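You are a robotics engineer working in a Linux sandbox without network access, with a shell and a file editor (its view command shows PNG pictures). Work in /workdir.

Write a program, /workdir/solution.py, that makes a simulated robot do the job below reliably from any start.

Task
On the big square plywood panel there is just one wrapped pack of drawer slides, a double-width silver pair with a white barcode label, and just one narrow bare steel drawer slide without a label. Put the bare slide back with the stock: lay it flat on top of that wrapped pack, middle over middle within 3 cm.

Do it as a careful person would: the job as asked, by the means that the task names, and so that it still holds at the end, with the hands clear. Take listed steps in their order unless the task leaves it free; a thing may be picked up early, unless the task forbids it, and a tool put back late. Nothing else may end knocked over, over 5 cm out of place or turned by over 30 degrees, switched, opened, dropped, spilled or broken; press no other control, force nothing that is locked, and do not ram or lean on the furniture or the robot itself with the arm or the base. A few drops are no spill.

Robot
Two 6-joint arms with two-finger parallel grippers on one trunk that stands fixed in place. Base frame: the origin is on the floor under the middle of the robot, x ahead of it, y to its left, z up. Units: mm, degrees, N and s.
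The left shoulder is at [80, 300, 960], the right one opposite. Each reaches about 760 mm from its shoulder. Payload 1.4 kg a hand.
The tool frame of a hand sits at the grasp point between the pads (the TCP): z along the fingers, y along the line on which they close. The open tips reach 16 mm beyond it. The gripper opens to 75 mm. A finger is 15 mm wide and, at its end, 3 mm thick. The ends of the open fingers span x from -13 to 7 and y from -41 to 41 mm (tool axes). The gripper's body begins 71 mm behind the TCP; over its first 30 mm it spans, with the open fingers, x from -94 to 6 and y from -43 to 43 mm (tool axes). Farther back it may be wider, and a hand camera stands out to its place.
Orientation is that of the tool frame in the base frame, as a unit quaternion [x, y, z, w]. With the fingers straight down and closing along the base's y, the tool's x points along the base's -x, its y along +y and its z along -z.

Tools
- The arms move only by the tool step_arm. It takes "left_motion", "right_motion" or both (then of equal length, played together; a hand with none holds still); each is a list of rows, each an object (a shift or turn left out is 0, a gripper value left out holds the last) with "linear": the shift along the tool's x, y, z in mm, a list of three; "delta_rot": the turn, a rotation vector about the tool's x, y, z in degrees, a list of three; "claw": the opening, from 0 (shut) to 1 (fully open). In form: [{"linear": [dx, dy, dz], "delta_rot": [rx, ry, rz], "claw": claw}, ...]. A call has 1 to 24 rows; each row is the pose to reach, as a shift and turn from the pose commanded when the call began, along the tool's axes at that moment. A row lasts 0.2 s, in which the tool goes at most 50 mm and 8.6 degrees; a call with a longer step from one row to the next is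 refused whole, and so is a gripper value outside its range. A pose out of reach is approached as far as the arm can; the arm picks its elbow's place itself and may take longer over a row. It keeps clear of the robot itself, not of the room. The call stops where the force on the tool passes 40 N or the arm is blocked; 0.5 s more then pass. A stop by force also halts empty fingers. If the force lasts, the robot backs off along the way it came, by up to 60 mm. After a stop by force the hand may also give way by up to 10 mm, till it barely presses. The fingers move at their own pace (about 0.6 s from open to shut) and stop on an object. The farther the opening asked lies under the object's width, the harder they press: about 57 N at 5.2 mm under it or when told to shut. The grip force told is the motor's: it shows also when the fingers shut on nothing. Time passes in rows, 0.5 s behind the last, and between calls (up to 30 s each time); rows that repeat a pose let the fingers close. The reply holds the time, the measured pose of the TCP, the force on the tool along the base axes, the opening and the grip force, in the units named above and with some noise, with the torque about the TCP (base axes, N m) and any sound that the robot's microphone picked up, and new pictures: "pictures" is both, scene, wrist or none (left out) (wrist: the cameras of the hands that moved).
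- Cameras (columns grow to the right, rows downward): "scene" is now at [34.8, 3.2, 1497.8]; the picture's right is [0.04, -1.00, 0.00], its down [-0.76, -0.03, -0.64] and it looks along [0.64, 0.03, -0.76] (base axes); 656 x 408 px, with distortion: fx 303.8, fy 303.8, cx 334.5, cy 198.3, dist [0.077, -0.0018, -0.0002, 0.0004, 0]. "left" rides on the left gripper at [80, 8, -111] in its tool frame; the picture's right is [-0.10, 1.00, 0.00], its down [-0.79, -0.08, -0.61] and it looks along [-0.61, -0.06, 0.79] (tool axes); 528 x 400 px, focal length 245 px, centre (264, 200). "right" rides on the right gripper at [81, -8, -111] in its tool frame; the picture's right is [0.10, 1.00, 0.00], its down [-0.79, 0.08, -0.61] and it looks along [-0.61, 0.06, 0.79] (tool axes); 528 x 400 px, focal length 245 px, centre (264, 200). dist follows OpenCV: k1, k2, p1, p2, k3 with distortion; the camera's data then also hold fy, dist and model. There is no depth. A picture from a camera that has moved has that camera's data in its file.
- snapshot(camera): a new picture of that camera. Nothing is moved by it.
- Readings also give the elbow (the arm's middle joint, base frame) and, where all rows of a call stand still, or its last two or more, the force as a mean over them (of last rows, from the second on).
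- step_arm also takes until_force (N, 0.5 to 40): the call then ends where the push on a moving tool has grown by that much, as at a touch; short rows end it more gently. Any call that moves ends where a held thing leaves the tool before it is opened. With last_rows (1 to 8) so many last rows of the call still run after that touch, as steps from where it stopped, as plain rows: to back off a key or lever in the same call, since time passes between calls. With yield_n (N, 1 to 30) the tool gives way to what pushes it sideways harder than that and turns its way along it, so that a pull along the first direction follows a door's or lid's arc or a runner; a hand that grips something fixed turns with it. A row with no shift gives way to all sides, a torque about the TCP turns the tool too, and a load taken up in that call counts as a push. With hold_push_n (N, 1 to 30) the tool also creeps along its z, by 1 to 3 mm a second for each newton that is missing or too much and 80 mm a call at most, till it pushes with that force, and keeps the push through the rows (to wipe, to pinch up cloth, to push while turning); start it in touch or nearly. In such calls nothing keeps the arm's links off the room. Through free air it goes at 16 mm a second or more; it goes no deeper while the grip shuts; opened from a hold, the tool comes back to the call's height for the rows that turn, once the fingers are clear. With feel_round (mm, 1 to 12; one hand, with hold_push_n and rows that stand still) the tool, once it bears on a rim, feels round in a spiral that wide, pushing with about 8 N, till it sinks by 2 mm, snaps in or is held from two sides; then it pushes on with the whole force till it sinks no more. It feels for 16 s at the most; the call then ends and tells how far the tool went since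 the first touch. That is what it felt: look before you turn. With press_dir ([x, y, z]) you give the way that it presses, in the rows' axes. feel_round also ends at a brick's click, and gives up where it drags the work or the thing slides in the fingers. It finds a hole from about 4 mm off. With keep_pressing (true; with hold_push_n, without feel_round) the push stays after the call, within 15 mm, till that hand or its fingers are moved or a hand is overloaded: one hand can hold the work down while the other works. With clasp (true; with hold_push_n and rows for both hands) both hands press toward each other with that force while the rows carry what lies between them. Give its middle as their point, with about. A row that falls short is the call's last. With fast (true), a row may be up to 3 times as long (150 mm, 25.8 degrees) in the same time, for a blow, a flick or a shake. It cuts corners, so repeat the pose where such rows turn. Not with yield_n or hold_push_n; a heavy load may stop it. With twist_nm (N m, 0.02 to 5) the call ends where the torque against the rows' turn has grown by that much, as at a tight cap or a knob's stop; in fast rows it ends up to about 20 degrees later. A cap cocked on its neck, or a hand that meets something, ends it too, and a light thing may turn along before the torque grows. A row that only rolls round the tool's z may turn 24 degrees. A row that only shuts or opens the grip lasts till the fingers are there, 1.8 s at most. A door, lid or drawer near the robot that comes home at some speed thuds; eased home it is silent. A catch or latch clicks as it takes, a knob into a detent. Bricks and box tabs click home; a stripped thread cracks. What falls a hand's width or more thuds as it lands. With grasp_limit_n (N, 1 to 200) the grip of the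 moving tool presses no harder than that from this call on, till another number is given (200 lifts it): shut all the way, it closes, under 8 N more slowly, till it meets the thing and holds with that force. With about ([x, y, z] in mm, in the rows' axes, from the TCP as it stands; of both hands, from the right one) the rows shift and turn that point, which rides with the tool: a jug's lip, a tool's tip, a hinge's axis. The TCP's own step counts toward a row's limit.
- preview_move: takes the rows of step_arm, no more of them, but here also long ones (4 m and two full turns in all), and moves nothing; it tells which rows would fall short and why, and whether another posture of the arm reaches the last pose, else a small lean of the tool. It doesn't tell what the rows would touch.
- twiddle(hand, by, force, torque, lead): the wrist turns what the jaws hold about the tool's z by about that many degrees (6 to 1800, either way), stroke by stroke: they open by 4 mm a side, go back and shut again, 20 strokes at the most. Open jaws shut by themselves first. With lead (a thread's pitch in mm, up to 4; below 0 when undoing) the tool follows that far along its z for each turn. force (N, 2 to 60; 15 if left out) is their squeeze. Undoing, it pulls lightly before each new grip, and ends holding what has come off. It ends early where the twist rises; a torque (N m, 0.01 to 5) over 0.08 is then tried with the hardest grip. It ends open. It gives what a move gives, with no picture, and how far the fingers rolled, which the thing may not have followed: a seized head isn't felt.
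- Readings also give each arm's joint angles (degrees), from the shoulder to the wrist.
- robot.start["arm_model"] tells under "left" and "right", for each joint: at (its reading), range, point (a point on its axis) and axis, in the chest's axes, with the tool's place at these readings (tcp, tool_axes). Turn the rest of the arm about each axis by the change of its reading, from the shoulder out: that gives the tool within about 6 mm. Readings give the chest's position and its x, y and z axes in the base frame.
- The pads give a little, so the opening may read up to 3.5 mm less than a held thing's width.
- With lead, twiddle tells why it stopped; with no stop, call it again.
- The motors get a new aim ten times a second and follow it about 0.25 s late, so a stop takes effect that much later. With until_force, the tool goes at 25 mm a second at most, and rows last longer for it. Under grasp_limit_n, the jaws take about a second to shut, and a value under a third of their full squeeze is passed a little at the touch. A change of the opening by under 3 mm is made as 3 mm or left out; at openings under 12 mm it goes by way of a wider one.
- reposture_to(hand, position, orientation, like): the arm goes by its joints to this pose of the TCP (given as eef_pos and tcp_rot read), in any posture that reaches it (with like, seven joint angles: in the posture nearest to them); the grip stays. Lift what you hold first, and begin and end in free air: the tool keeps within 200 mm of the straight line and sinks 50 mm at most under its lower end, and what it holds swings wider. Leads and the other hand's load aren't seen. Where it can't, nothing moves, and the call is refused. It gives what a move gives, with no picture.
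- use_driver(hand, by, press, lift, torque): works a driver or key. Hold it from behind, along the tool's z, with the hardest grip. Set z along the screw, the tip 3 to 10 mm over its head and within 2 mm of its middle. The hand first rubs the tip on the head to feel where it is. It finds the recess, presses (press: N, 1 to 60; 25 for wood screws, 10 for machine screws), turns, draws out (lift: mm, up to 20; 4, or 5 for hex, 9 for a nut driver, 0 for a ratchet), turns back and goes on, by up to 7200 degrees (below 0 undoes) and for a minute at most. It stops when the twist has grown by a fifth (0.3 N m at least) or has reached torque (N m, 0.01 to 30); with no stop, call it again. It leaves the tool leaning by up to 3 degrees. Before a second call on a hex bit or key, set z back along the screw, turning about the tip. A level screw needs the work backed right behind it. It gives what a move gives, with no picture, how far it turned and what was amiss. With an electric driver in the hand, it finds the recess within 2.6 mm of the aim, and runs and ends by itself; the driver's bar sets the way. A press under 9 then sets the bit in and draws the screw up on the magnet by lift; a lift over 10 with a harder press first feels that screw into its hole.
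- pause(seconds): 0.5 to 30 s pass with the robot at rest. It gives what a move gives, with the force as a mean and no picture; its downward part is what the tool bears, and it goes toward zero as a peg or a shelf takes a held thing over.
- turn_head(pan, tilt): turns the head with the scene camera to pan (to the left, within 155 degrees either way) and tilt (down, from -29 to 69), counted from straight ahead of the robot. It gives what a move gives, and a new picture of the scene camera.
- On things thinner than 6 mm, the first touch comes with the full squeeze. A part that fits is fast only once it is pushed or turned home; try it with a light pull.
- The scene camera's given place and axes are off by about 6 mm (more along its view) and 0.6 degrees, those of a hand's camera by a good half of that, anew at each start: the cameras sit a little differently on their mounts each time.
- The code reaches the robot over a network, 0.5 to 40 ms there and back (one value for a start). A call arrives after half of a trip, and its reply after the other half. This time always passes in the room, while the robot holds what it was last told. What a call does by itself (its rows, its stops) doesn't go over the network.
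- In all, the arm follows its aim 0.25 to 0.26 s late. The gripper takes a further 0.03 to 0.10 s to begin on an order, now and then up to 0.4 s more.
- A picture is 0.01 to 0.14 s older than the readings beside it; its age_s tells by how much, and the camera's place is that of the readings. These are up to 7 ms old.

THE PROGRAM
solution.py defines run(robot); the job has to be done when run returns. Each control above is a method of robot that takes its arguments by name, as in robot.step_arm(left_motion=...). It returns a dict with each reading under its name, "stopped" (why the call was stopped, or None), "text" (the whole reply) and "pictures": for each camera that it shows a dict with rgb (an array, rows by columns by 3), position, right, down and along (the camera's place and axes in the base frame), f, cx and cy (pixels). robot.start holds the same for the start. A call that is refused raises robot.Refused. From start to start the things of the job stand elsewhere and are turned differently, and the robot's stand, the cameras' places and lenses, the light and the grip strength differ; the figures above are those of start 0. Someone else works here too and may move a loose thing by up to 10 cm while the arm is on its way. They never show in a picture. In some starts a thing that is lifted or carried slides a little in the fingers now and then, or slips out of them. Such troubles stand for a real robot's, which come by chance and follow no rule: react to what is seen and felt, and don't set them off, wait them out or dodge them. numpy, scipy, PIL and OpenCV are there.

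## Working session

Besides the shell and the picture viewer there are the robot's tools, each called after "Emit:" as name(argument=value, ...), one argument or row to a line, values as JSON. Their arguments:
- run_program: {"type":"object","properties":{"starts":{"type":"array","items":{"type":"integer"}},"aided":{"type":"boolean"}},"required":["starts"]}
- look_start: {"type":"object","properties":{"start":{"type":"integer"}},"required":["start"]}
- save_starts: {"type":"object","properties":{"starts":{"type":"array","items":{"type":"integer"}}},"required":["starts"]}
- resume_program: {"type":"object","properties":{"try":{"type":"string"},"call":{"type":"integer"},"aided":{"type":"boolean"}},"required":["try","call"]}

Start 0 reads:
clock: 0.0
left_eef_pos: [308.2, 299.8, 884.9]
left_tcp_rot: [0.003, 1.0, 0.003, 0.005]
left_force: [0.0, -0.5, 0.0]
left_torque: [0.0, 0.0, 0.02]
left_grip_width: 75.0
left_finger_force: 0.1
left_joint angles: [0.3, 7.9, 0.0, 118.2, 53.3, 90.3, -0.1]
left_elbow: [116.1, 300.1, 1222.0]
right_eef_pos: [306.5, -302.0, 884.7]
right_tcp_rot: [-0.001, 1.0, -0.003, 0.002]
right_force: [0.0, -0.7, -0.8]
right_torque: [-0.01, -0.01, 0.03]
right_grip_width: 75.0
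right_finger_force: 0.1
right_joint angles: [-0.2, 7.9, 0.0, 118.4, 53.5, 90.3, -0.3]
right_elbow: [115.8, -300.1, 1220.8]
chest position: [-0.1, -0.2, 960.2]
chest axes: [[1.0, 0.0, 0.0], [0.0, 1.0, 0.0], [0.0, 0.0, 1.0]]
head pan, tilt: [2.3, 49.9]
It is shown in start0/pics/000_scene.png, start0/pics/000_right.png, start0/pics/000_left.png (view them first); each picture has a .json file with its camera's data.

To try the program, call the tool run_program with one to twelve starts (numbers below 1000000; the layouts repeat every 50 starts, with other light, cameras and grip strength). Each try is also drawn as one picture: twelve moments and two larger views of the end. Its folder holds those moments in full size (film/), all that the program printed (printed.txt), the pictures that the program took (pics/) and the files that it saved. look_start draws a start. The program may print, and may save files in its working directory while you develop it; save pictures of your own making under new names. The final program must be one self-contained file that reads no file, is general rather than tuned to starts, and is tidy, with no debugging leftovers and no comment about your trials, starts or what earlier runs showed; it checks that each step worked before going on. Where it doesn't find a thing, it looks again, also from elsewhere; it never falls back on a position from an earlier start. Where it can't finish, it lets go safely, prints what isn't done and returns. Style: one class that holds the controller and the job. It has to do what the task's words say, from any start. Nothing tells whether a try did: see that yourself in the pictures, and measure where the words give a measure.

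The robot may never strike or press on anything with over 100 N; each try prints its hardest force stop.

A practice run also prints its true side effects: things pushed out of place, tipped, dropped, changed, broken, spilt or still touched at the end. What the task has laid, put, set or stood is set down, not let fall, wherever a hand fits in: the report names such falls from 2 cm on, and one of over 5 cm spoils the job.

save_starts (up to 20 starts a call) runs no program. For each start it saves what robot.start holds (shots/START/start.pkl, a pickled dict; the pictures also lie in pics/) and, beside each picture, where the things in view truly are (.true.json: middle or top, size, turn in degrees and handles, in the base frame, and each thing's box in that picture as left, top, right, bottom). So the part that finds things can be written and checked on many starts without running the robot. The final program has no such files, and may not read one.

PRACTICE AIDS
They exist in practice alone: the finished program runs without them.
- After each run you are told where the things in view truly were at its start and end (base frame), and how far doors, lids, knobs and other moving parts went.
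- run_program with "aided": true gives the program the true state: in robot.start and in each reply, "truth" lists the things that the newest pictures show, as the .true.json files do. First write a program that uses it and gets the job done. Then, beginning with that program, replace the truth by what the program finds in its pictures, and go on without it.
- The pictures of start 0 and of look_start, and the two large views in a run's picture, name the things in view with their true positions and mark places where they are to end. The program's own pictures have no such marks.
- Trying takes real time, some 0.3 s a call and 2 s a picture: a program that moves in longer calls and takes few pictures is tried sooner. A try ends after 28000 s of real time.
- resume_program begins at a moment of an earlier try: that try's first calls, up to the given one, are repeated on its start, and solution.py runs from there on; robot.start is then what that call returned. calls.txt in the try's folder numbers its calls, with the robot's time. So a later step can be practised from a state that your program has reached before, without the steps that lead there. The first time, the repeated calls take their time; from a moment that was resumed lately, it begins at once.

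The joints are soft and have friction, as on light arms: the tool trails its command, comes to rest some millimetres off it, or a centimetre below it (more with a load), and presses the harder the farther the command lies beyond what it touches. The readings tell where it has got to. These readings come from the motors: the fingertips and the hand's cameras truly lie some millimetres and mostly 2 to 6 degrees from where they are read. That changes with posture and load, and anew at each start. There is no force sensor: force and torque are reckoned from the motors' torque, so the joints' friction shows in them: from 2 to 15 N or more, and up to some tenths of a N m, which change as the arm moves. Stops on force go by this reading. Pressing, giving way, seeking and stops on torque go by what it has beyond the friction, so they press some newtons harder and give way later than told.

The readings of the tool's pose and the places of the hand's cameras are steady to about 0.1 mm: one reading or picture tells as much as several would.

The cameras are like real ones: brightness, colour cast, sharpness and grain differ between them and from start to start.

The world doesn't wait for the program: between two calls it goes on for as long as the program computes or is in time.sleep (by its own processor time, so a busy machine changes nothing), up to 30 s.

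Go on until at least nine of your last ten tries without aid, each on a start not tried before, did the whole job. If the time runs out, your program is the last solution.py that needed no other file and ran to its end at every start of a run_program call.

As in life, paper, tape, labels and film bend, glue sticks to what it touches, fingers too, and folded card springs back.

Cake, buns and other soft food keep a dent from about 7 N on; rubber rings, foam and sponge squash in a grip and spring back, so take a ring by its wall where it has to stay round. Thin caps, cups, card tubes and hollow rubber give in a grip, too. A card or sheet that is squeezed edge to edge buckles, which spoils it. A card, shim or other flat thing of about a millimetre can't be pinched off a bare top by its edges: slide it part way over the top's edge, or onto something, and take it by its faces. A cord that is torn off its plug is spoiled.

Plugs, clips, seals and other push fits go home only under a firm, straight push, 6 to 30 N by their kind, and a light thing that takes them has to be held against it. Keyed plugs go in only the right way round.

```bash
cd /workdir; ls -laR . | head -50; cat start0/pics/*.json; nproc; python3 -c "import cv2,scipy,numpy;print(cv2.__version__,scipy.__version__,numpy.__version__)"
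```

```text
.:
total 16
drwxr-xr-x  4 agent agent 4096 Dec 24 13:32 .
drwxr-xr-x 22 root  root  4096 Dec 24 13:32 ..
drwxr-xr-x  2 agent agent 4096 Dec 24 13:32 pics
drwxr-xr-x  3 agent agent 4096 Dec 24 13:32 start0

./pics:
total 8
drwxr-xr-x 2 agent agent 4096 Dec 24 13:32 .
drwxr-xr-x 4 agent agent 4096 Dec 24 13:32 ..

./start0:
total 12
drwxr-xr-x 3 agent agent 4096 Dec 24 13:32 .
drwxr-xr-x 4 agent agent 4096 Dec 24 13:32 ..
drwxr-xr-x 2 agent agent 4096 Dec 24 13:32 pics

./start0/pics:
total 920
drwxr-xr-x 2 agent agent   4096 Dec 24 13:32 .
drwxr-xr-x 3 agent agent   4096 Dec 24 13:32 ..
-rw-r--r-- 1 agent agent    195 Jan  1  1970 000_left.json
-rw-r--r-- 1 agent agent 289379 Jan  1  1970 000_left.png
-rw-r--r-- 1 agent agent    196 Jan  1  1970 000_right.json
-rw-r--r-- 1 agent agent 263252 Jan  1  1970 000_right.png
-rw-r--r-- 1 agent agent    271 Jan  1  1970 000_scene.json
-rw-r--r-- 1 agent agent 363083 Jan  1  1970 000_scene.png
{"position": [226.8, 308.0, 994.3], "right": [0.1063, 0.9943, 0.0072], "down": [0.7797, -0.0879, 0.6199], "along": [0.617, -0.0603, -0.7846], "f": 244.6, "cx": 264.0, "cy": 200.0, "age_s": 0.025}{"position": [225.4, -308.4, 995.1], "right": [-0.0968, 0.9953, -0.006], "down": [0.7848, 0.0801, 0.6144], "along": [0.6121, 0.0547, -0.7889], "f": 244.6, "cx": 264.0, "cy": 200.0, "age_s": 0.028}{"position": [34.8, 3.2, 1497.8], "right": [0.0402, -0.9992, 0.0], "down": [-0.7642, -0.0307, -0.6443], "along": [0.6437, 0.0259, -0.7648], "f": 303.8, "cx": 334.5, "cy": 198.3, "fy": 303.8, "dist": [0.077, -0.0018, -0.0002, 0.0004, 0], "model": "radial", "age_s": 0.044}2
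4.12.0 1.16.1 2.3.5
```

View /workdir/start0/pics/000_scene.png

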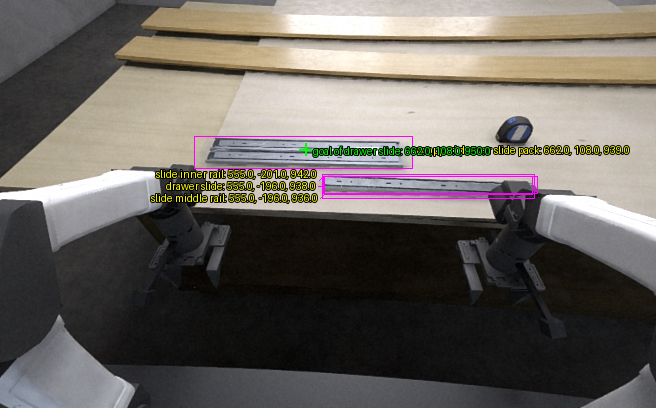

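View /workdir/start0/pics/000_right.png

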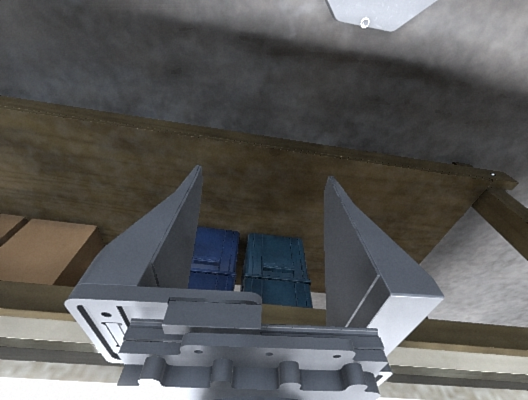

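View /workdir/start0/pics/000_left.png

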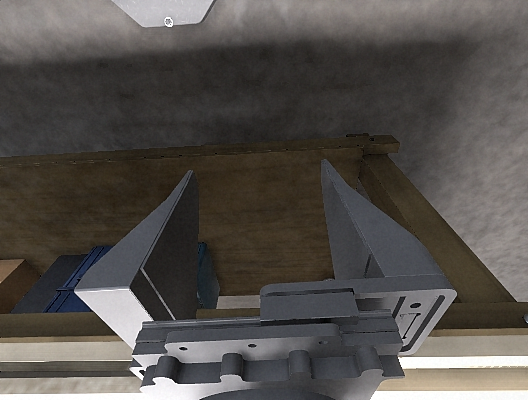

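Emit:
save_starts(
  starts=[0,1,2,3,4,5,6,7,8,9,10,11,12,13,14,15,16,17,18,19],
)

```text
shots/0: start.pkl, pics/000_scene.true.json, pics/000_right.true.json, pics/000_left.true.json
shots/1: start.pkl, pics/000_scene.true.json, pics/000_right.true.json, pics/000_left.true.json
shots/2: start.pkl, pics/000_scene.true.json, pics/000_right.true.json, pics/000_left.true.json
shots/3: start.pkl, pics/000_scene.true.json, pics/000_right.true.json, pics/000_left.true.json
shots/4: start.pkl, pics/000_scene.true.json, pics/000_right.true.json, pics/000_left.true.json
shots/5: start.pkl, pics/000_scene.true.json, pics/000_right.true.json, pics/000_left.true.json
shots/6: start.pkl, pics/000_scene.true.json, pics/000_right.true.json, pics/000_left.true.json
shots/7: start.pkl, pics/000_scene.true.json, pics/000_right.true.json, pics/000_left.true.json
shots/8: start.pkl, pics/000_scene.true.json, pics/000_right.true.json, pics/000_left.true.json
shots/9: start.pkl, pics/000_scene.true.json, pics/000_right.true.json, pics/000_left.true.json
shots/10: start.pkl, pics/000_scene.true.json, pics/000_right.true.json, pics/000_left.true.json
shots/11: start.pkl, pics/000_scene.true.json, pics/000_right.true.json, pics/000_left.true.json
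shots/12: start.pkl, pics/000_scene.true.json, pics/000_right.true.json, pics/000_left.true.json
shots/13: start.pkl, pics/000_scene.true.json, pics/000_right.true.json, pics/000_left.true.json
shots/14: start.pkl, pics/000_scene.true.json, pics/000_right.true.json, pics/000_left.true.json
shots/15: start.pkl, pics/000_scene.true.json, pics/000_right.true.json, pics/000_left.true.json
shots/16: start.pkl, pics/000_scene.true.json, pics/000_right.true.json, pics/000_left.true.json
shots/17: start.pkl, pics/000_scene.true.json, pics/000_right.true.json, pics/000_left.true.json
shots/18: start.pkl, pics/000_scene.true.json, pics/000_right.true.json, pics/000_left.true.json
shots/19: start.pkl, pics/000_scene.true.json, pics/000_right.true.json, pics/000_left.true.json
```

Emit:
look_start(
  start=1,
)

```text
clock: 0.0
left_eef_pos: [305.5, 302.4, 1033.2]
left_tcp_rot: [-0.001, 1.0, 0.003, 0.0]
left_force: [-0.3, 0.9, -0.4]
left_torque: [-0.02, -0.02, -0.02]
left_grip_width: 74.9
left_finger_force: 0.1
left_joint angles: [-0.3, 4.8, 0.0, 87.4, 87.8, 90.4, -0.2]
left_elbow: [101.9, 300.2, 1223.0]
right_eef_pos: [238.1, -461.7, 1034.4]
right_tcp_rot: [0.002, 1.0, -0.001, 0.004]
right_force: [-0.2, -0.2, 0.0]
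right_torque: [-0.01, 0.01, 0.02]
right_grip_width: 74.9
right_finger_force: 0.0
right_joint angles: [-36.2, 1.3, 0.0, 90.7, 87.5, 89.8, -36.0]
right_elbow: [80.9, -315.1, 1224.0]
chest position: [0.2, 0.1, 959.9]
chest axes: [[1.0, 0.0, 0.0], [0.0, 1.0, 0.0], [0.0, 0.0, 1.0]]
head pan, tilt: [-16.8, 49.4]
pictures: runs/002_start1/pics/000_scene.png, runs/002_start1/pics/000_right.png, runs/002_start1/pics/000_left.png
```

```bash
cd /workdir; ls shots/0 shots/0/pics; cat shots/0/pics/000_scene.true.json; echo; cat shots/0/pics/000_left.true.json; python3 -c "
import pickle
d=pickle.load(open('shots/0/start.pkl','rb'))
for k,v in d.items():
    if k=='pictures':
        for c,p in v.items(): print(c,{kk:(vv if kk!='rgb' else vv.shape) for kk,vv in p.items()})
    else: print(k,repr(v))
"
```

```text
shots/0:
pics
start.pkl

shots/0/pics:
000_left.json
000_left.png
000_left.true.json
000_right.json
000_right.png
000_right.true.json
000_scene.json
000_scene.png
000_scene.true.json
{"time_s": 0.0, "things": [{"name": "drawer slide", "centre": [555.0, -196.0, 938.0], "size": [500.0, 45.0, 13.0], "yaw": 90.0, "tilt": 0, "foot_top_z": [932.0, 945.0], "box": [322, 174, 534, 198]}, {"name": "wrapped drawer slide pack", "centre": [662.0, 108.0, 939.0], "size": [545.0, 101.0, 15.0], "yaw": -88.0, "tilt": 0, "foot_top_z": [932.0, 947.0], "box": [194, 136, 412, 168]}, {"name": "slide inner rail", "centre": [555.0, -201.0, 942.0], "handles": [[555.0, -442.0, 941.0]], "moves": "slides", "axis": [0.0, -1.0, 0.0], "now": -0.0, "shut_open": [0.0, 240.0], "box": [323, 176, 537, 193]}, {"name": "slide middle rail", "centre": [555.0, -196.0, 936.0], "moves": "slides", "axis": [0.0, -1.0, 0.0], "now": 0.0, "shut_open": [0.0, 240.0], "box": [324, 176, 532, 194]}]}
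{"time_s": 0.0, "things": [{"name": "drawer slide", "centre": [555.0, -196.0, 938.0], "size": [500.0, 45.0, 13.0], "yaw": 90.0, "tilt": 0, "foot_top_z": [932.0, 945.0]}, {"name": "wrapped drawer slide pack", "centre": [662.0, 108.0, 939.0], "size": [545.0, 101.0, 15.0], "yaw": -88.0, "tilt": 0, "foot_top_z": [932.0, 947.0]}, {"name": "slide inner rail", "centre": [555.0, -201.0, 942.0], "handles": [[555.0, -442.0, 941.0]], "moves": "slides", "axis": [0.0, -1.0, 0.0], "now": -0.0, "shut_open": [0.0, 240.0]}, {"name": "slide middle rail", "centre": [555.0, -196.0, 936.0], "moves": "slides", "axis": [0.0, -1.0, 0.0], "now": 0.0, "shut_open": [0.0, 240.0]}]}stopped None
text 'clock: 0.0\nleft_eef_pos: [308.2, 299.8, 884.9]\nleft_tcp_rot: [0.003, 1.0, 0.003, 0.005]\nleft_force: [0.0, -0.5, 0.0]\nleft_torque: [0.0, 0.0, 0.02]\nleft_grip_width: 75.0\nleft_finger_force: 0.1\nleft_joint angles: [0.3, 7.9, 0.0, 118.2, 53.3, 90.3, -0.1]\nleft_elbow: [116.1, 300.1, 1222.0]\nright_eef_pos: [306.5, -302.0, 884.7]\nright_tcp_rot: [-0.001, 1.0, -0.003, 0.002]\nright_force: [0.0, -0.7, -0.8]\nright_torque: [-0.01, -0.01, 0.03]\nright_grip_width: 75.0\nright_finger_force: 0.1\nright_joint angles: [-0.2, 7.9, 0.0, 118.4, 53.5, 90.3, -0.3]\nright_elbow: [115.8, -300.1, 1220.8]\nchest position: [-0.1, -0.2, 960.2]\nchest axes: [[1.0, 0.0, 0.0], [0.0, 1.0, 0.0], [0.0, 0.0, 1.0]]\nhead pan, tilt: [2.3, 49.9]'
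clock 0.0
left_eef_pos [308.2, 299.8, 884.9]
left_tcp_rot [0.003, 1.0, 0.003, 0.005]
left_force [0.0, -0.5, 0.0]
left_torque [0.0, 0.0, 0.02]
left_grip_width 75.0
left_finger_force 0.1
left_joint angles [0.3, 7.9, 0.0, 118.2, 53.3, 90.3, -0.1]
left_elbow [116.1, 300.1, 1222.0]
right_eef_pos [306.5, -302.0, 884.7]
right_tcp_rot [-0.001, 1.0, -0.003, 0.002]
right_force [0.0, -0.7, -0.8]
right_torque [-0.01, -0.01, 0.03]
right_grip_width 75.0
right_finger_force 0.1
right_joint angles [-0.2, 7.9, 0.0, 118.4, 53.5, 90.3, -0.3]
right_elbow [115.8, -300.1, 1220.8]
chest position [-0.1, -0.2, 960.2]
chest axes [[1.0, 0.0, 0.0], [0.0, 1.0, 0.0], [0.0, 0.0, 1.0]]
head pan, tilt [2.3, 49.9]
scene {'position': array([  34.8,    3.2, 1497.8]), 'right': array([ 0.0402, -0.9992,  0.    ]), 'down': array([-0.7642, -0.0307, -0.6443]), 'along': array([ 0.6437,  0.0259, -0.7648]), 'f': 303.8, 'cx': 334.5, 'cy': 198.3, 'fy': 303.8, 'dist': array([ 0.077 , -0.0018, -0.0002,  0.0004,  0.    ]), 'model': 'radial', 'age_s': 0.044, 'rgb': (408, 656, 3)}
right {'position': array([ 225.4, -308.4,  995.1]), 'right': array([-0.0968,  0.9953, -0.006 ]), 'down': array([0.7848, 0.0801, 0.6144]), 'along': array([ 0.6121,  0.0547, -0.7889]), 'f': 244.6, 'cx': 264.0, 'cy': 200.0, 'age_s': 0.028, 'rgb': (400, 528, 3)}
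left {'position': array([226.8, 308. , 994.3]), 'right': array([0.1063, 0.9943, 0.0072]), 'down': array([ 0.7797, -0.0879,  0.6199]), 'along': array([ 0.617 , -0.0603, -0.7846]), 'f': 244.6, 'cx': 264.0, 'cy': 200.0, 'age_s': 0.025, 'rgb': (400, 528, 3)}
arm_model {'left': {'at': [0.29, 7.86, 0.0, 118.22, 53.27, 90.34, -0.13], 'range': [[-148.0, 173.0], [-88.0, 118.0], [0.0, 0.0], [2.0, 175.0], [-88.0, 88.0], [2.0, 178.0], [-118.0, 118.0]], 'point': [[60.0, 300.0, -40.9], [80.0, 299.9, 0.0], [80.0, 299.9, 0.0], [116.1, 299.7, 261.5], [349.5, 298.5, 165.7], [389.8, 298.3, 92.2], [350.7, 298.7, 56.4]], 'axis': [[0.0, 0.0, -1.0], [0.005, 1.0, 0.0], [0.0, 0.0, 0.0], [0.005, 1.0, 0.0], [0.005, 1.0, 0.0], [0.9999, -0.005, 0.0113], [-0.0113, -0.0059, 0.9999]], 'slides': [False, False, False, False, False, False, False], 'tcp': [308.2, 299.8, -75.1], 'tool_axes': [[-0.9999, 0.0072, -0.0112], [0.0072, 1.0, 0.006], [0.0113, 0.0059, -0.9999]]}, 'right': {'at': [-0.2, 7.9, 0.0, 118.37, 53.5, 90.34, -0.27], 'range': [[-148.0, 173.0], [-88.0, 118.0], [0.0, 0.0], [2.0, 175.0], [-88.0, 88.0], [2.0, 178.0], [-118.0, 118.0]], 'point': [[60.0, -300.0, -40.9], [80.0, -300.0, 0.0], [80.0, -300.0, 0.0], [116.3, -300.2, 261.5], [349.3, -301.0, 164.9], [389.1, -301.2, 91.1], [349.8, -301.2, 55.7]], 'axis': [[0.0, 0.0, 1.0], [0.0035, 1.0, 0.0], [0.0, 0.0, 0.0], [0.0035, 1.0, 0.0], [0.0035, 1.0, 0.0], [-1.0, 0.0035, -0.0041], [0.0041, -0.006, -1.0]], 'slides': [False, False, False, False, False, False, False], 'tcp': [306.3, -302.1, -75.5], 'tool_axes': [[-1.0, -0.0012, -0.0041], [-0.0012, 1.0, -0.006], [0.0041, -0.006, -1.0]]}}
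```

Emit:
save_starts(
  starts=[20,21,22,23,24,25,26,27,28,29,30,31,32,33,34,35,36,37,38,39],
)

```text
shots/20: start.pkl, pics/000_scene.true.json, pics/000_right.true.json, pics/000_left.true.json
shots/21: start.pkl, pics/000_scene.true.json, pics/000_right.true.json, pics/000_left.true.json
shots/22: start.pkl, pics/000_scene.true.json, pics/000_right.true.json, pics/000_left.true.json
shots/23: start.pkl, pics/000_scene.true.json, pics/000_right.true.json, pics/000_left.true.json
shots/24: start.pkl, pics/000_scene.true.json, pics/000_right.true.json, pics/000_left.true.json
shots/25: start.pkl, pics/000_scene.true.json, pics/000_right.true.json, pics/000_left.true.json
shots/26: start.pkl, pics/000_scene.true.json, pics/000_right.true.json, pics/000_left.true.json
shots/27: start.pkl, pics/000_scene.true.json, pics/000_right.true.json, pics/000_left.true.json
shots/28: start.pkl, pics/000_scene.true.json, pics/000_right.true.json, pics/000_left.true.json
shots/29: start.pkl, pics/000_scene.true.json, pics/000_right.true.json, pics/000_left.true.json
shots/30: start.pkl, pics/000_scene.true.json, pics/000_right.true.json, pics/000_left.true.json
shots/31: start.pkl, pics/000_scene.true.json, pics/000_right.true.json, pics/000_left.true.json
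shots/32: start.pkl, pics/000_scene.true.json, pics/000_right.true.json, pics/000_left.true.json
shots/33: start.pkl, pics/000_scene.true.json, pics/000_right.true.json, pics/000_left.true.json
shots/34: start.pkl, pics/000_scene.true.json, pics/000_right.true.json, pics/000_left.true.json
shots/35: start.pkl, pics/000_scene.true.json, pics/000_right.true.json, pics/000_left.true.json
shots/36: start.pkl, pics/000_scene.true.json, pics/000_right.true.json, pics/000_left.true.json
shots/37: start.pkl, pics/000_scene.true.json, pics/000_right.true.json, pics/000_left.true.json
shots/38: start.pkl, pics/000_scene.true.json, pics/000_right.true.json, pics/000_left.true.json
shots/39: start.pkl, pics/000_scene.true.json, pics/000_right.true.json, pics/000_left.true.json
```

```bash
cd /workdir; cat > tab.py <<'E'
import pickle,json,numpy as np
for s in range(40):
    d=pickle.load(open(f'shots/{s}/start.pkl','rb'))
    t=json.load(open(f'shots/{s}/pics/000_scene.true.json'))['things']
    o={x['name']:x for x in t}
    a=o.get('drawer slide');b=o.get('wrapped drawer slide pack')
    print(s,'S',a and (a['centre'],a['yaw'],a['size']),'P',b and (b['centre'],b['yaw'],b['size']),'L',np.round(d['left_eef_pos']),'R',np.round(d['right_eef_pos']),d['head pan, tilt'],[n for n in o if n not in('drawer slide','wrapped drawer slide pack','slide inner rail','slide middle rail')], o['slide inner rail']['now'], o['slide inner rail']['axis'])
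E
python3 tab.py
cat > mont.py <<'E'
import cv2,numpy as np,pickle
for k in range(0,40,6):
    ims=[]
    for s in range(k,k+6):
        if s<40:
            im=pickle.load(open(f'shots/{s}/start.pkl','rb'))['pictures']['scene']['rgb'][:,:,::-1].copy()
        else: im=np.zeros((408,656,3),np.uint8)
        cv2.putText(im,str(s),(5,400),0,0.8,(0,255,0),2)
        ims.append(im)
    cv2.imwrite(f'pics/m{k}.png',np.vstack([np.hstack(ims[i:i+2]) for i in (0,2,4)]))
E
python3 mont.py
```

```text
0 S ([555.0, -196.0, 938.0], 90.0, [500.0, 45.0, 13.0]) P ([662.0, 108.0, 939.0], -88.0, [545.0, 101.0, 15.0]) L [308. 300. 885.] R [ 306. -302.  885.] [2.3, 49.9] [] -0.0 [0.0, -1.0, 0.0]
1 S ([452.0, -190.0, 938.0], 90.0, [500.0, 45.0, 13.0]) P ([600.0, 26.0, 939.0], 86.0, [545.0, 101.0, 15.0]) L [ 306.  302. 1033.] R [ 238. -462. 1034.] [-16.8, 49.4] ['tape measure'] -0.0 [0.0, -1.0, 0.0]
2 S ([540.0, -64.0, 938.0], 90.0, [500.0, 45.0, 13.0]) P ([756.0, 86.0, 939.0], -99.0, [545.0, 101.0, 15.0]) L [393. 303. 890.] R [ 396. -302.  884.] [-18.9, 42.4] ['tape measure'] 0.0 [0.0, -1.0, 0.0]
3 S ([526.0, -129.0, 938.0], 90.0, [500.0, 45.0, 13.0]) P ([763.0, -21.0, 939.0], -80.0, [545.0, 101.0, 15.0]) L [306. 300. 885.] R [ 303. -300.  884.] [-25.7, 51.2] [] -0.0 [0.0, -1.0, 0.0]
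4 S ([359.0, -280.0, 938.0], 90.0, [500.0, 45.0, 13.0]) P ([591.0, -62.0, 939.0], 96.0, [545.0, 101.0, 15.0]) L [ 307.  300. 1034.] R [ 238. -461. 1034.] [-19.9, 54.2] ['tape measure'] -0.0 [0.0, -1.0, 0.0]
5 S ([417.0, -205.0, 938.0], 90.0, [500.0, 45.0, 13.0]) P ([654.0, 179.0, 939.0], 109.0, [545.0, 101.0, 15.0]) L [ 305.  302. 1033.] R [ 237. -463. 1034.] [-13.8, 53.4] ['tape measure'] -0.0 [0.0, -1.0, 0.0]
6 S ([421.0, -123.0, 938.0], 90.0, [500.0, 45.0, 13.0]) P ([562.0, -71.0, 939.0], -85.0, [545.0, 101.0, 15.0]) L [ 307.  302. 1033.] R [ 236. -462. 1034.] [-2.6, 57.4] ['tape measure'] -0.0 [0.0, -1.0, 0.0]
7 S ([467.0, -38.0, 938.0], 90.0, [500.0, 45.0, 13.0]) P ([648.0, 205.0, 939.0], 95.0, [545.0, 101.0, 15.0]) L [ 307.  303. 1033.] R [ 237. -463. 1035.] [-0.5, 39.4] ['tape measure'] -0.0 [0.0, -1.0, 0.0]
8 S ([390.0, -105.0, 938.0], 90.0, [500.0, 45.0, 13.0]) P ([637.0, 220.0, 939.0], -86.0, [545.0, 101.0, 15.0]) L [ 316.  302. 1033.] R [ 237. -463. 1034.] [-9.4, 47.2] ['tape measure'] -0.0 [0.0, -1.0, 0.0]
9 S ([430.0, -215.0, 938.0], 90.0, [500.0, 45.0, 13.0]) P ([588.0, -4.0, 939.0], -81.0, [545.0, 101.0, 15.0]) L [ 306.  300. 1033.] R [ 236. -463. 1034.] [-11.2, 45.9] ['tape measure'] -0.0 [0.0, -1.0, 0.0]
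10 S ([370.0, -248.0, 938.0], 90.0, [500.0, 45.0, 13.0]) P ([529.0, 77.0, 939.0], 97.0, [545.0, 101.0, 15.0]) L [ 304.  302. 1032.] R [ 236. -463. 1034.] [-17.0, 45.1] ['tape measure'] -0.0 [0.0, -1.0, 0.0]
11 S ([357.0, -219.0, 938.0], 90.0, [500.0, 45.0, 13.0]) P ([522.0, 184.0, 939.0], -85.0, [545.0, 101.0, 15.0]) L [ 306.  303. 1034.] R [ 237. -463. 1035.] [-2.3, 57.8] ['tape measure'] -0.0 [0.0, -1.0, 0.0]
12 S ([528.0, -111.0, 938.0], 90.0, [500.0, 45.0, 13.0]) P ([770.0, 136.0, 939.0], -124.0, [545.0, 101.0, 15.0]) L [306. 300. 884.] R [ 307. -298.  884.] [2.9, 51.9] [] -0.0 [0.0, -1.0, 0.0]
13 S ([366.0, -206.0, 938.0], 90.0, [500.0, 45.0, 13.0]) P ([572.0, 84.0, 939.0], 103.0, [545.0, 101.0, 15.0]) L [ 306.  300. 1034.] R [ 237. -464. 1034.] [-5.0, 45.7] ['tape measure'] -0.0 [0.0, -1.0, 0.0]
14 S ([375.0, 135.0, 938.0], 90.0, [500.0, 45.0, 13.0]) P ([611.0, 164.0, 939.0], 81.0, [545.0, 101.0, 15.0]) L [ 306.  300. 1031.] R [ 238. -462. 1034.] [14.8, 55.3] [] -0.0 [0.0, -1.0, 0.0]
15 S ([404.0, -227.0, 938.0], 90.0, [500.0, 45.0, 13.0]) P ([554.0, 116.0, 939.0], 90.0, [545.0, 101.0, 15.0]) L [ 305.  300. 1033.] R [ 237. -463. 1035.] [-2.8, 61.7] ['tape measure'] -0.0 [0.0, -1.0, 0.0]
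16 S ([587.0, -55.0, 938.0], 90.0, [500.0, 45.0, 13.0]) P ([805.0, 80.0, 939.0], 75.0, [545.0, 101.0, 15.0]) L [306. 301. 885.] R [ 306. -302.  884.] [-12.0, 32.9] [] -0.0 [0.0, -1.0, 0.0]
17 S ([599.0, -84.0, 938.0], 90.0, [500.0, 45.0, 13.0]) P ([736.0, 82.0, 939.0], -101.0, [545.0, 101.0, 15.0]) L [308. 300. 885.] R [ 305. -302.  885.] [-12.1, 42.9] [] -0.0 [0.0, -1.0, 0.0]
18 S ([422.0, -39.0, 938.0], 90.0, [500.0, 45.0, 13.0]) P ([564.0, -2.0, 939.0], 91.0, [545.0, 101.0, 15.0]) L [ 304.  298. 1033.] R [ 237. -463. 1034.] [-8.3, 47.1] ['tape measure'] -0.0 [0.0, -1.0, 0.0]
19 S ([368.0, -138.0, 938.0], 90.0, [500.0, 45.0, 13.0]) P ([581.0, 52.0, 939.0], -77.0, [545.0, 101.0, 15.0]) L [ 308.  298. 1032.] R [ 237. -463. 1035.] [-2.8, 48.5] ['tape measure'] -0.0 [0.0, -1.0, 0.0]
20 S ([428.0, -127.0, 938.0], 90.0, [500.0, 45.0, 13.0]) P ([656.0, 191.0, 939.0], -72.0, [545.0, 101.0, 15.0]) L [ 307.  302. 1034.] R [ 238. -464. 1035.] [0.0, 53.5] ['tape measure'] -0.0 [0.0, -1.0, 0.0]
21 S ([406.0, -135.0, 938.0], 90.0, [500.0, 45.0, 13.0]) P ([575.0, 276.0, 939.0], -93.0, [545.0, 101.0, 15.0]) L [ 306.  299. 1034.] R [ 237. -463. 1035.] [-13.7, 43.5] ['tape measure'] -0.0 [0.0, -1.0, 0.0]
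22 S ([366.0, -124.0, 938.0], 90.0, [500.0, 45.0, 13.0]) P ([627.0, 158.0, 939.0], 114.0, [545.0, 101.0, 15.0]) L [ 306.  302. 1033.] R [ 236. -462. 1034.] [-5.6, 55.7] ['tape measure'] -0.0 [0.0, -1.0, 0.0]
23 S ([381.0, -161.0, 938.0], 90.0, [500.0, 45.0, 13.0]) P ([553.0, 96.0, 939.0], -92.0, [545.0, 101.0, 15.0]) L [ 306.  300. 1033.] R [ 236. -464. 1035.] [-6.9, 45.7] ['tape measure'] -0.0 [0.0, -1.0, 0.0]
24 S ([417.0, -85.0, 938.0], 90.0, [500.0, 45.0, 13.0]) P ([612.0, 129.0, 939.0], 77.0, [545.0, 101.0, 15.0]) L [ 306.  300. 1034.] R [ 241. -465. 1034.] [3.2, 53.4] ['tape measure'] -0.0 [0.0, -1.0, 0.0]
25 S ([544.0, -39.0, 938.0], 90.0, [500.0, 45.0, 13.0]) P ([812.0, 102.0, 939.0], -92.0, [545.0, 101.0, 15.0]) L [398. 300. 887.] R [ 399. -300.  886.] [-8.2, 35.5] ['tape measure'] -0.0 [0.0, -1.0, 0.0]
26 S ([387.0, -209.0, 938.0], 90.0, [500.0, 45.0, 13.0]) P ([561.0, -39.0, 939.0], 78.0, [545.0, 101.0, 15.0]) L [ 304.  300. 1033.] R [ 236. -462. 1034.] [-6.5, 48.5] ['tape measure'] -0.0 [0.0, -1.0, 0.0]
27 S ([397.0, -188.0, 938.0], 90.0, [500.0, 45.0, 13.0]) P ([576.0, -6.0, 939.0], -86.0, [545.0, 101.0, 15.0]) L [ 306.  302. 1033.] R [ 238. -461. 1034.] [-9.2, 50.9] ['tape measure'] -0.0 [0.0, -1.0, 0.0]
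28 S ([397.0, -298.0, 938.0], 90.0, [500.0, 45.0, 13.0]) P ([548.0, 18.0, 939.0], -90.0, [545.0, 101.0, 15.0]) L [ 306.  303. 1033.] R [ 237. -464. 1034.] [-11.7, 58.7] ['tape measure'] -0.0 [0.0, -1.0, 0.0]
29 S ([500.0, -105.0, 938.0], 90.0, [500.0, 45.0, 13.0]) P ([719.0, -13.0, 939.0], 84.0, [545.0, 101.0, 15.0]) L [306. 300. 885.] R [ 307. -303.  885.] [-17.3, 46.4] [] -0.0 [0.0, -1.0, 0.0]
30 S ([504.0, -74.0, 938.0], 90.0, [500.0, 45.0, 13.0]) P ([710.0, 118.0, 939.0], 114.0, [545.0, 101.0, 15.0]) L [307. 300. 885.] R [ 306. -298.  884.] [-8.0, 39.4] [] -0.0 [0.0, -1.0, 0.0]
31 S ([460.0, -151.0, 938.0], 90.0, [500.0, 45.0, 13.0]) P ([585.0, 88.0, 939.0], -82.0, [545.0, 101.0, 15.0]) L [ 306.  302. 1033.] R [ 237. -463. 1034.] [3.9, 57.5] ['tape measure'] -0.0 [0.0, -1.0, 0.0]
32 S ([444.0, -64.0, 938.0], 90.0, [500.0, 45.0, 13.0]) P ([663.0, 176.0, 939.0], -95.0, [545.0, 101.0, 15.0]) L [ 309.  300. 1033.] R [ 238. -460. 1033.] [-5.7, 40.3] ['tape measure'] -0.0 [0.0, -1.0, 0.0]
33 S ([437.0, -77.0, 938.0], 90.0, [500.0, 45.0, 13.0]) P ([593.0, -1.0, 939.0], 99.0, [545.0, 101.0, 15.0]) L [ 307.  298. 1032.] R [ 236. -462. 1034.] [-14.0, 47.8] ['tape measure'] -0.0 [0.0, -1.0, 0.0]
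34 S ([369.0, -204.0, 938.0], 90.0, [500.0, 45.0, 13.0]) P ([515.0, 198.0, 939.0], 2.0, [545.0, 101.0, 15.0]) L [ 237.  462. 1035.] R [ 306. -298. 1033.] [-7.1, 60.0] ['tape measure'] 0.0 [0.0, -1.0, 0.0]
35 S ([356.0, -105.0, 938.0], 90.0, [500.0, 45.0, 13.0]) P ([657.0, 191.0, 939.0], 75.0, [545.0, 101.0, 15.0]) L [ 305.  300. 1033.] R [ 236. -463. 1034.] [-10.4, 59.3] [] -0.0 [0.0, -1.0, 0.0]
36 S ([344.0, -140.0, 938.0], 90.0, [500.0, 45.0, 13.0]) P ([620.0, 81.0, 939.0], -108.0, [545.0, 101.0, 15.0]) L [ 306.  303. 1033.] R [ 235. -461. 1034.] [-10.8, 56.5] ['tape measure'] -0.0 [0.0, -1.0, 0.0]
37 S ([586.0, -141.0, 938.0], 90.0, [500.0, 45.0, 13.0]) P ([809.0, 101.0, 939.0], 77.0, [545.0, 101.0, 15.0]) L [396. 300. 889.] R [ 397. -302.  884.] [-0.2, 34.3] ['tape measure'] -0.0 [0.0, -1.0, 0.0]
38 S ([414.0, -236.0, 938.0], 90.0, [500.0, 45.0, 13.0]) P ([636.0, 125.0, 939.0], -82.0, [545.0, 101.0, 15.0]) L [ 303.  298. 1032.] R [ 237. -463. 1035.] [-7.8, 59.4] ['tape measure'] -0.0 [0.0, -1.0, 0.0]
39 S ([375.0, -136.0, 938.0], 90.0, [500.0, 45.0, 13.0]) P ([592.0, 86.0, 939.0], -93.0, [545.0, 101.0, 15.0]) L [ 305.  298. 1033.] R [ 237. -463. 1034.] [-8.8, 51.3] ['tape measure'] -0.0 [0.0, -1.0, 0.0]
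```

View /workdir/pics/m0.png

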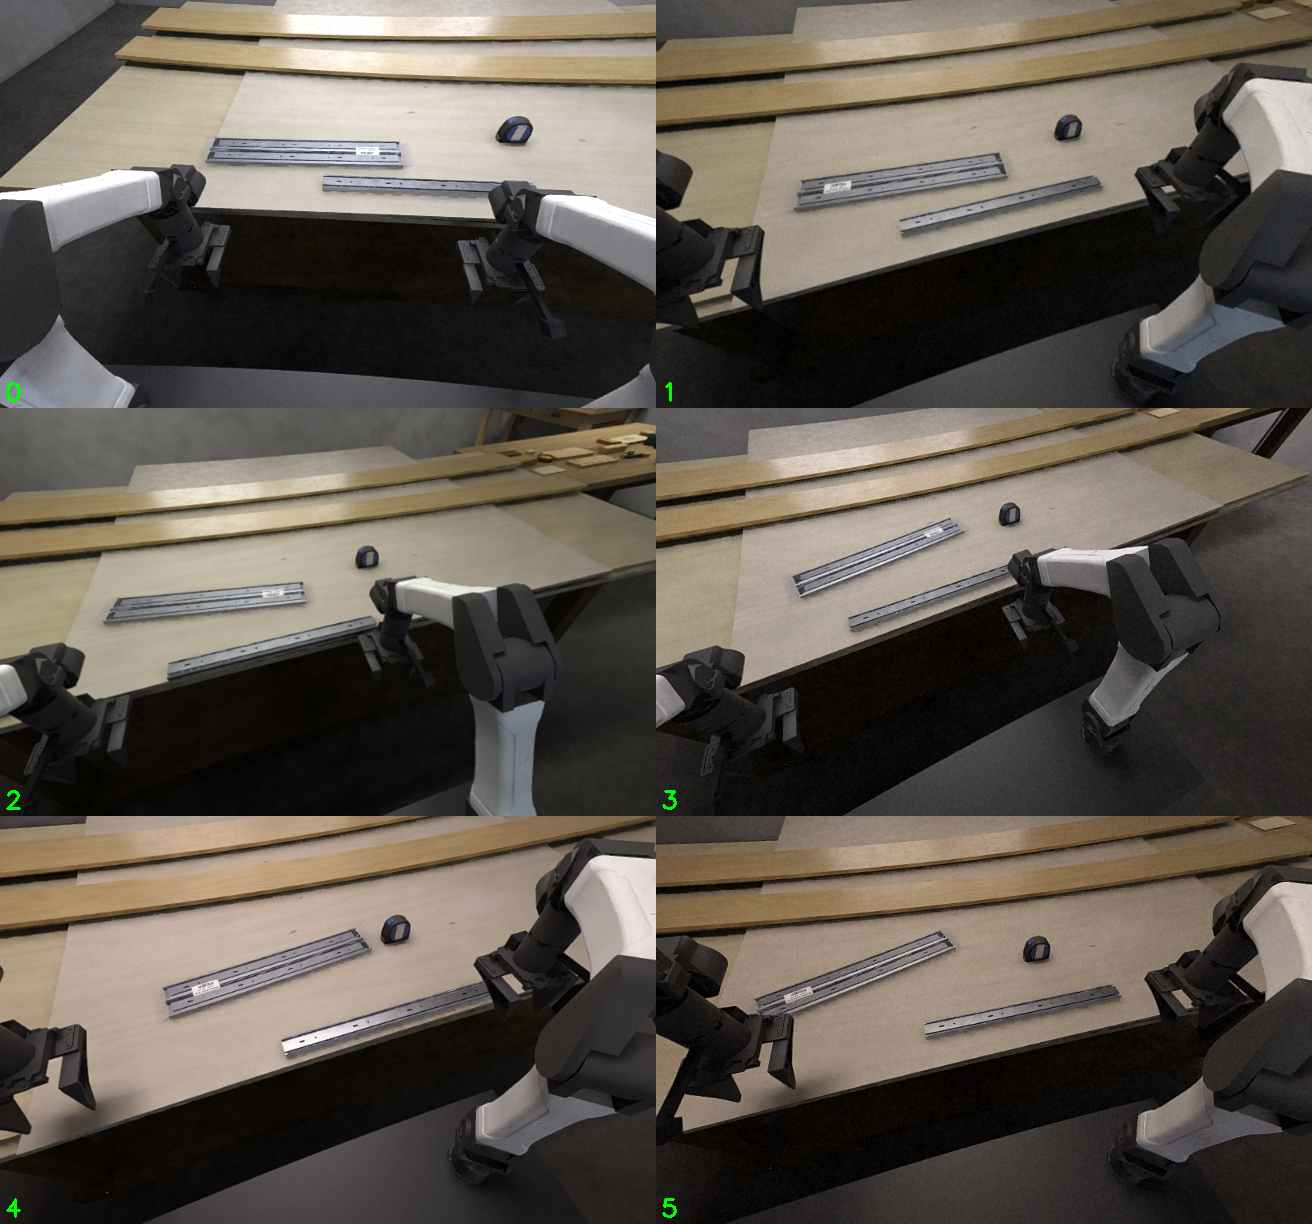

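View /workdir/pics/m12.png

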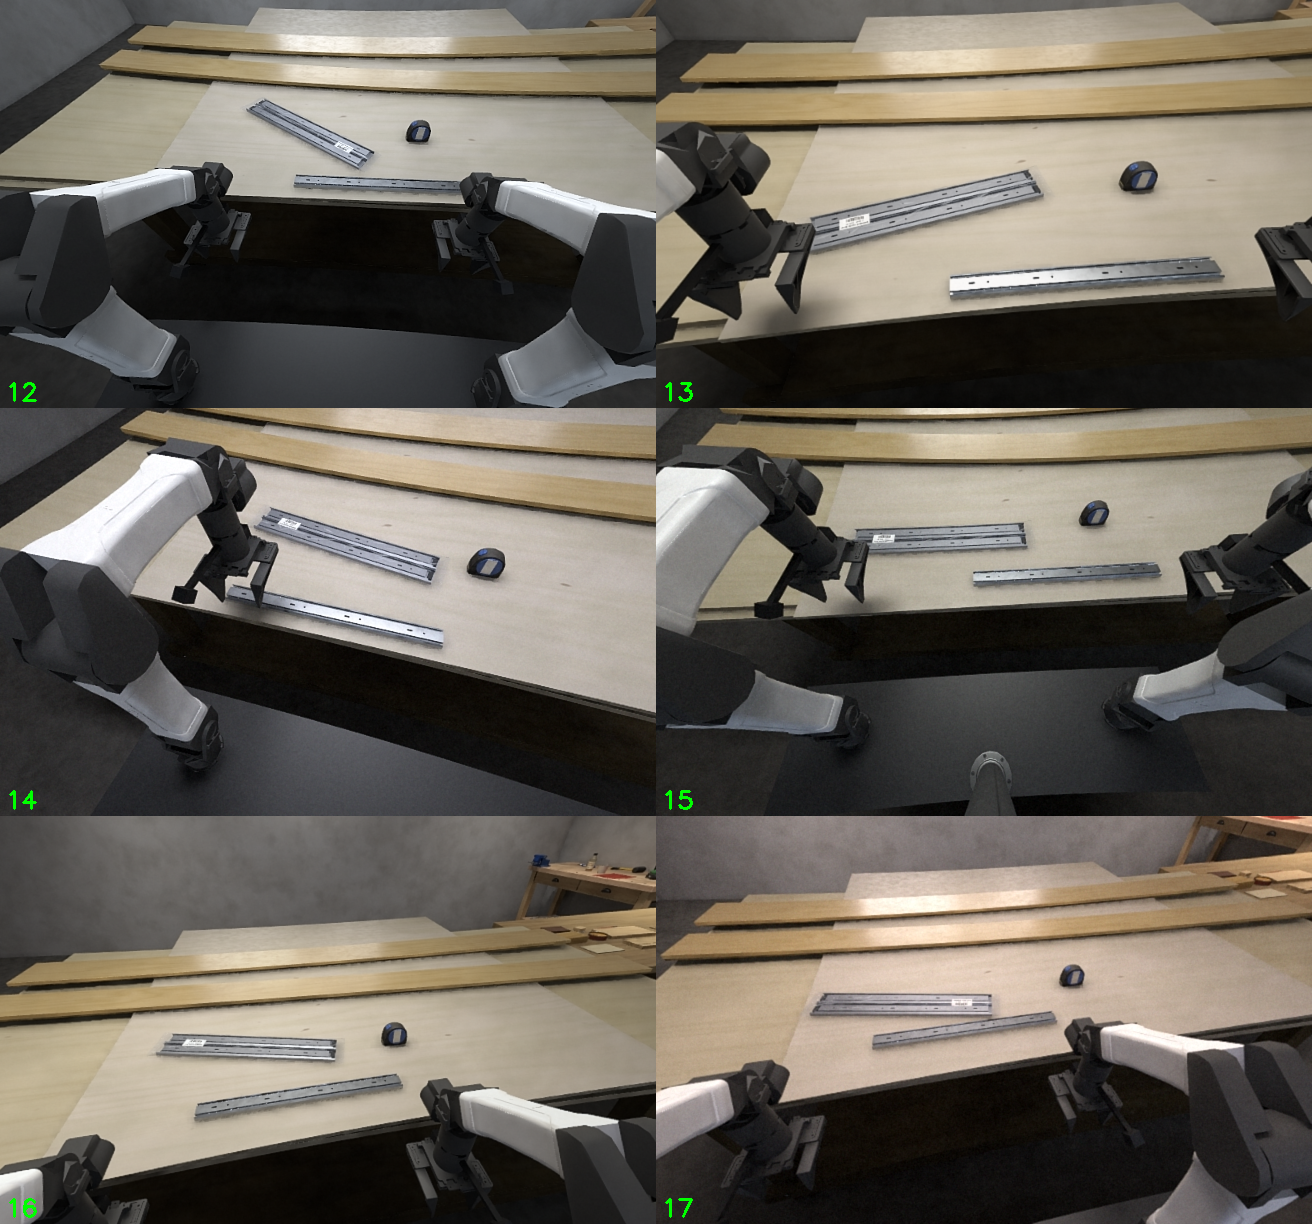

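View /workdir/pics/m30.png

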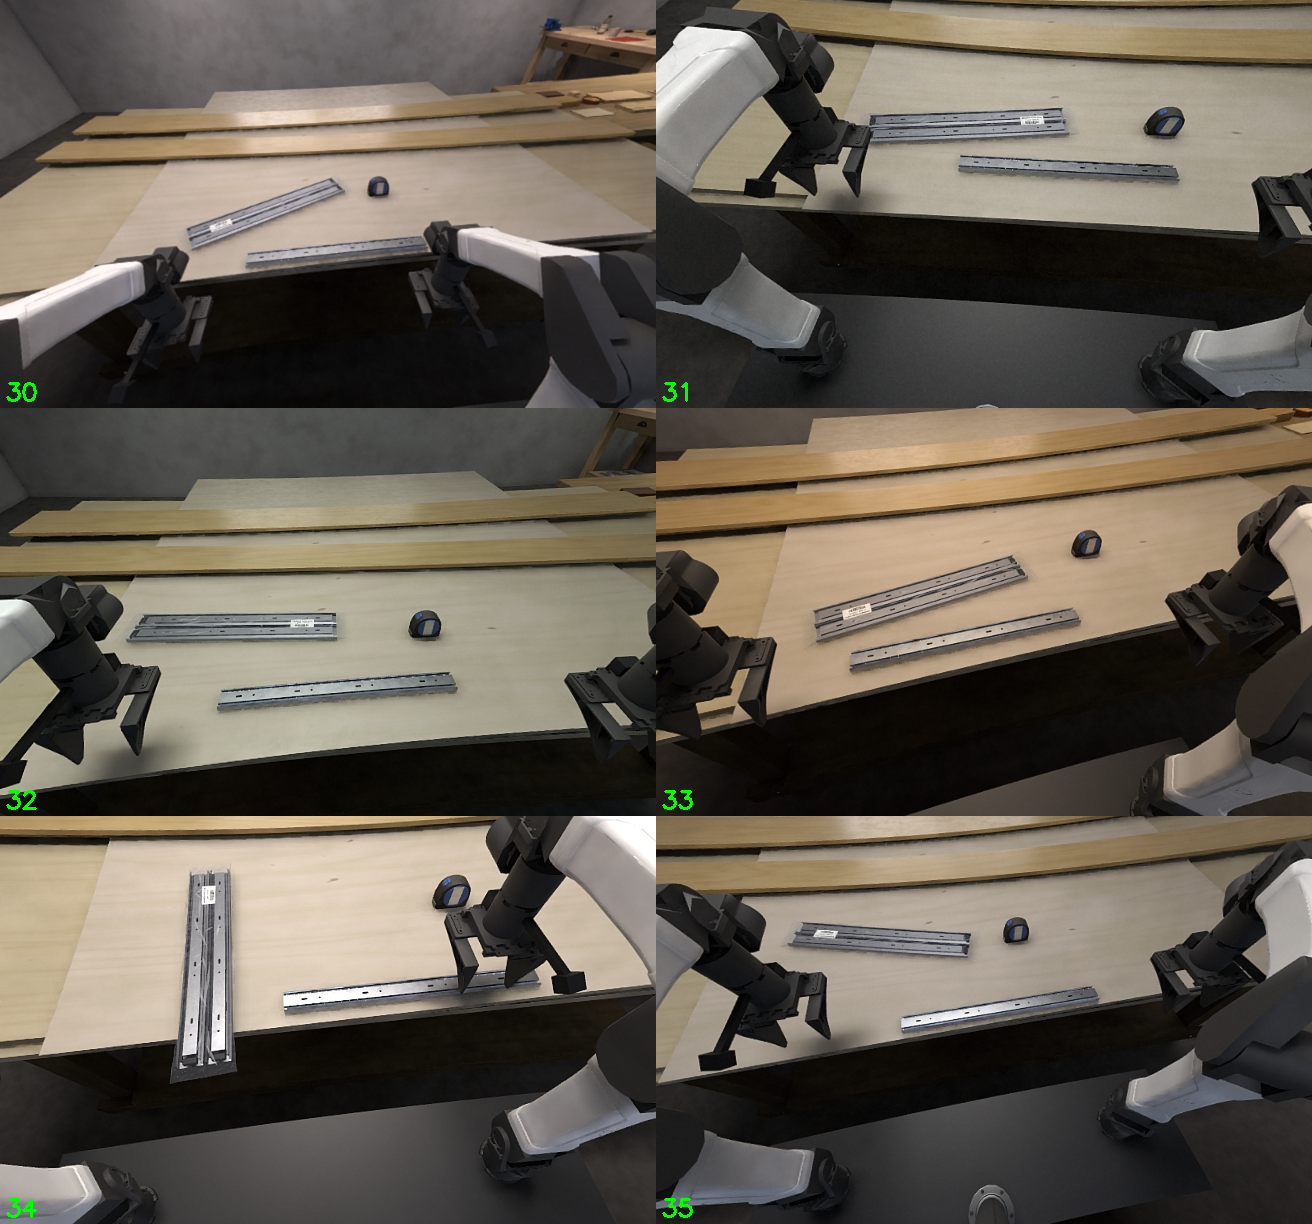

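```bash
cd /workdir; cat > kin.py <<'E'
import numpy as np,pickle,json
from scipy.spatial.transform import Rotation as Rot
def fk(model,q):
    R=np.eye(3);t=np.zeros(3);pts=[]
    for a,p,at,qi in zip(model['axis'],model['point'],model['at'],q):
        a=np.array(a);p=np.array(p)
        pts.append(R@p+t)
        if np.linalg.norm(a)<.5: continue
        r=Rot.from_rotvec(a/np.linalg.norm(a)*np.radians(qi-at)).as_matrix()
        t=R@(p-r@p)+t;R=R@r
    return R@np.array(model['tcp'])+t+[0,0,960],R@np.array(model['tool_axes']).T,np.array(pts)
L1,L2,L3,L4,OFF=264.0,252.3,73.8,167.3,44.3
def ik(side,p,R):
    """vectorised; side +1 left. returns q (deg), stretch"""
    x,y,z=R[...,0],R[...,1],R[...,2]
    W=p-L4*z-OFF*x-np.array([60,300*side,960.])
    az=np.arctan2(W[...,1],W[...,0])
    u=np.stack([np.cos(az),np.sin(az),0*az],-1);n=np.stack([-np.sin(az),np.cos(az),0*az],-1)
    zu,zn,zz=(z*u).sum(-1),(z*n).sum(-1),z[...,2]
    pitch=np.arctan2(zu,zz)%(2*np.pi)
    r=np.hypot(W[...,0],W[...,1])-20-L3*np.sin(pitch);h=W[...,2]-L3*np.cos(pitch)
    D=np.hypot(r,h)
    el=np.arccos(np.clip((D*D-L1*L1-L2*L2)/(2*L1*L2),-1,1))
    sh=np.arctan2(r,h)-np.arctan2(L2*np.sin(el),L1+L2*np.cos(el))
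    q5=np.degrees(pitch-sh-el)-13.8
    a6=u*np.cos(pitch)[...,None]+np.array([0,0,-1.])*np.sin(pitch)[...,None]
    q7=np.degrees(np.arctan2((y*a6).sum(-1),(x*a6).sum(-1)))
    q=np.stack([-side*np.degrees(az),np.degrees(sh),0*az,np.degrees(el)+13.8,q5,90+side*np.degrees(np.arcsin(zn)),q7],-1)
    return q,D
if __name__=='__main__':
    d=pickle.load(open('shots/0/start.pkl','rb'))
    for nm,side in(('left',1),('right',-1)):
        m=d['arm_model'][nm]
        for q in ([20,30,0,70,10,70,50],[-30,50,0,40,-20,120,-80],m['at']):
            p,R,_=fk(m,q);print(q,np.round(ik(side,p,R)[0],1))
E
python3 kin.py
```

```text
[20, 30, 0, 70, 10, 70, 50] [19.9 29.9 -0.  70.2 10.  69.9 50. ]
[-30, 50, 0, 40, -20, 120, -80] [-29.9  49.8   0.   40.5 -20.3 120.1 -80. ]
[0.29, 7.86, 0.0, 118.22, 53.27, 90.34, -0.13] [ 3.000e-01  7.900e+00 -0.000e+00  1.181e+02  5.340e+01  9.030e+01
 -1.000e-01]
[20, 30, 0, 70, 10, 70, 50] [ 19.9  29.8   0.   70.2  10.   69.9 -50. ]
[-30, 50, 0, 40, -20, 120, -80] [-29.9  49.7  -0.   40.6 -20.4 120.1  80. ]
[-0.2, 7.9, 0.0, 118.37, 53.5, 90.34, -0.27] [ -0.2   7.9  -0.  118.2  53.7  90.3   0.3]
```

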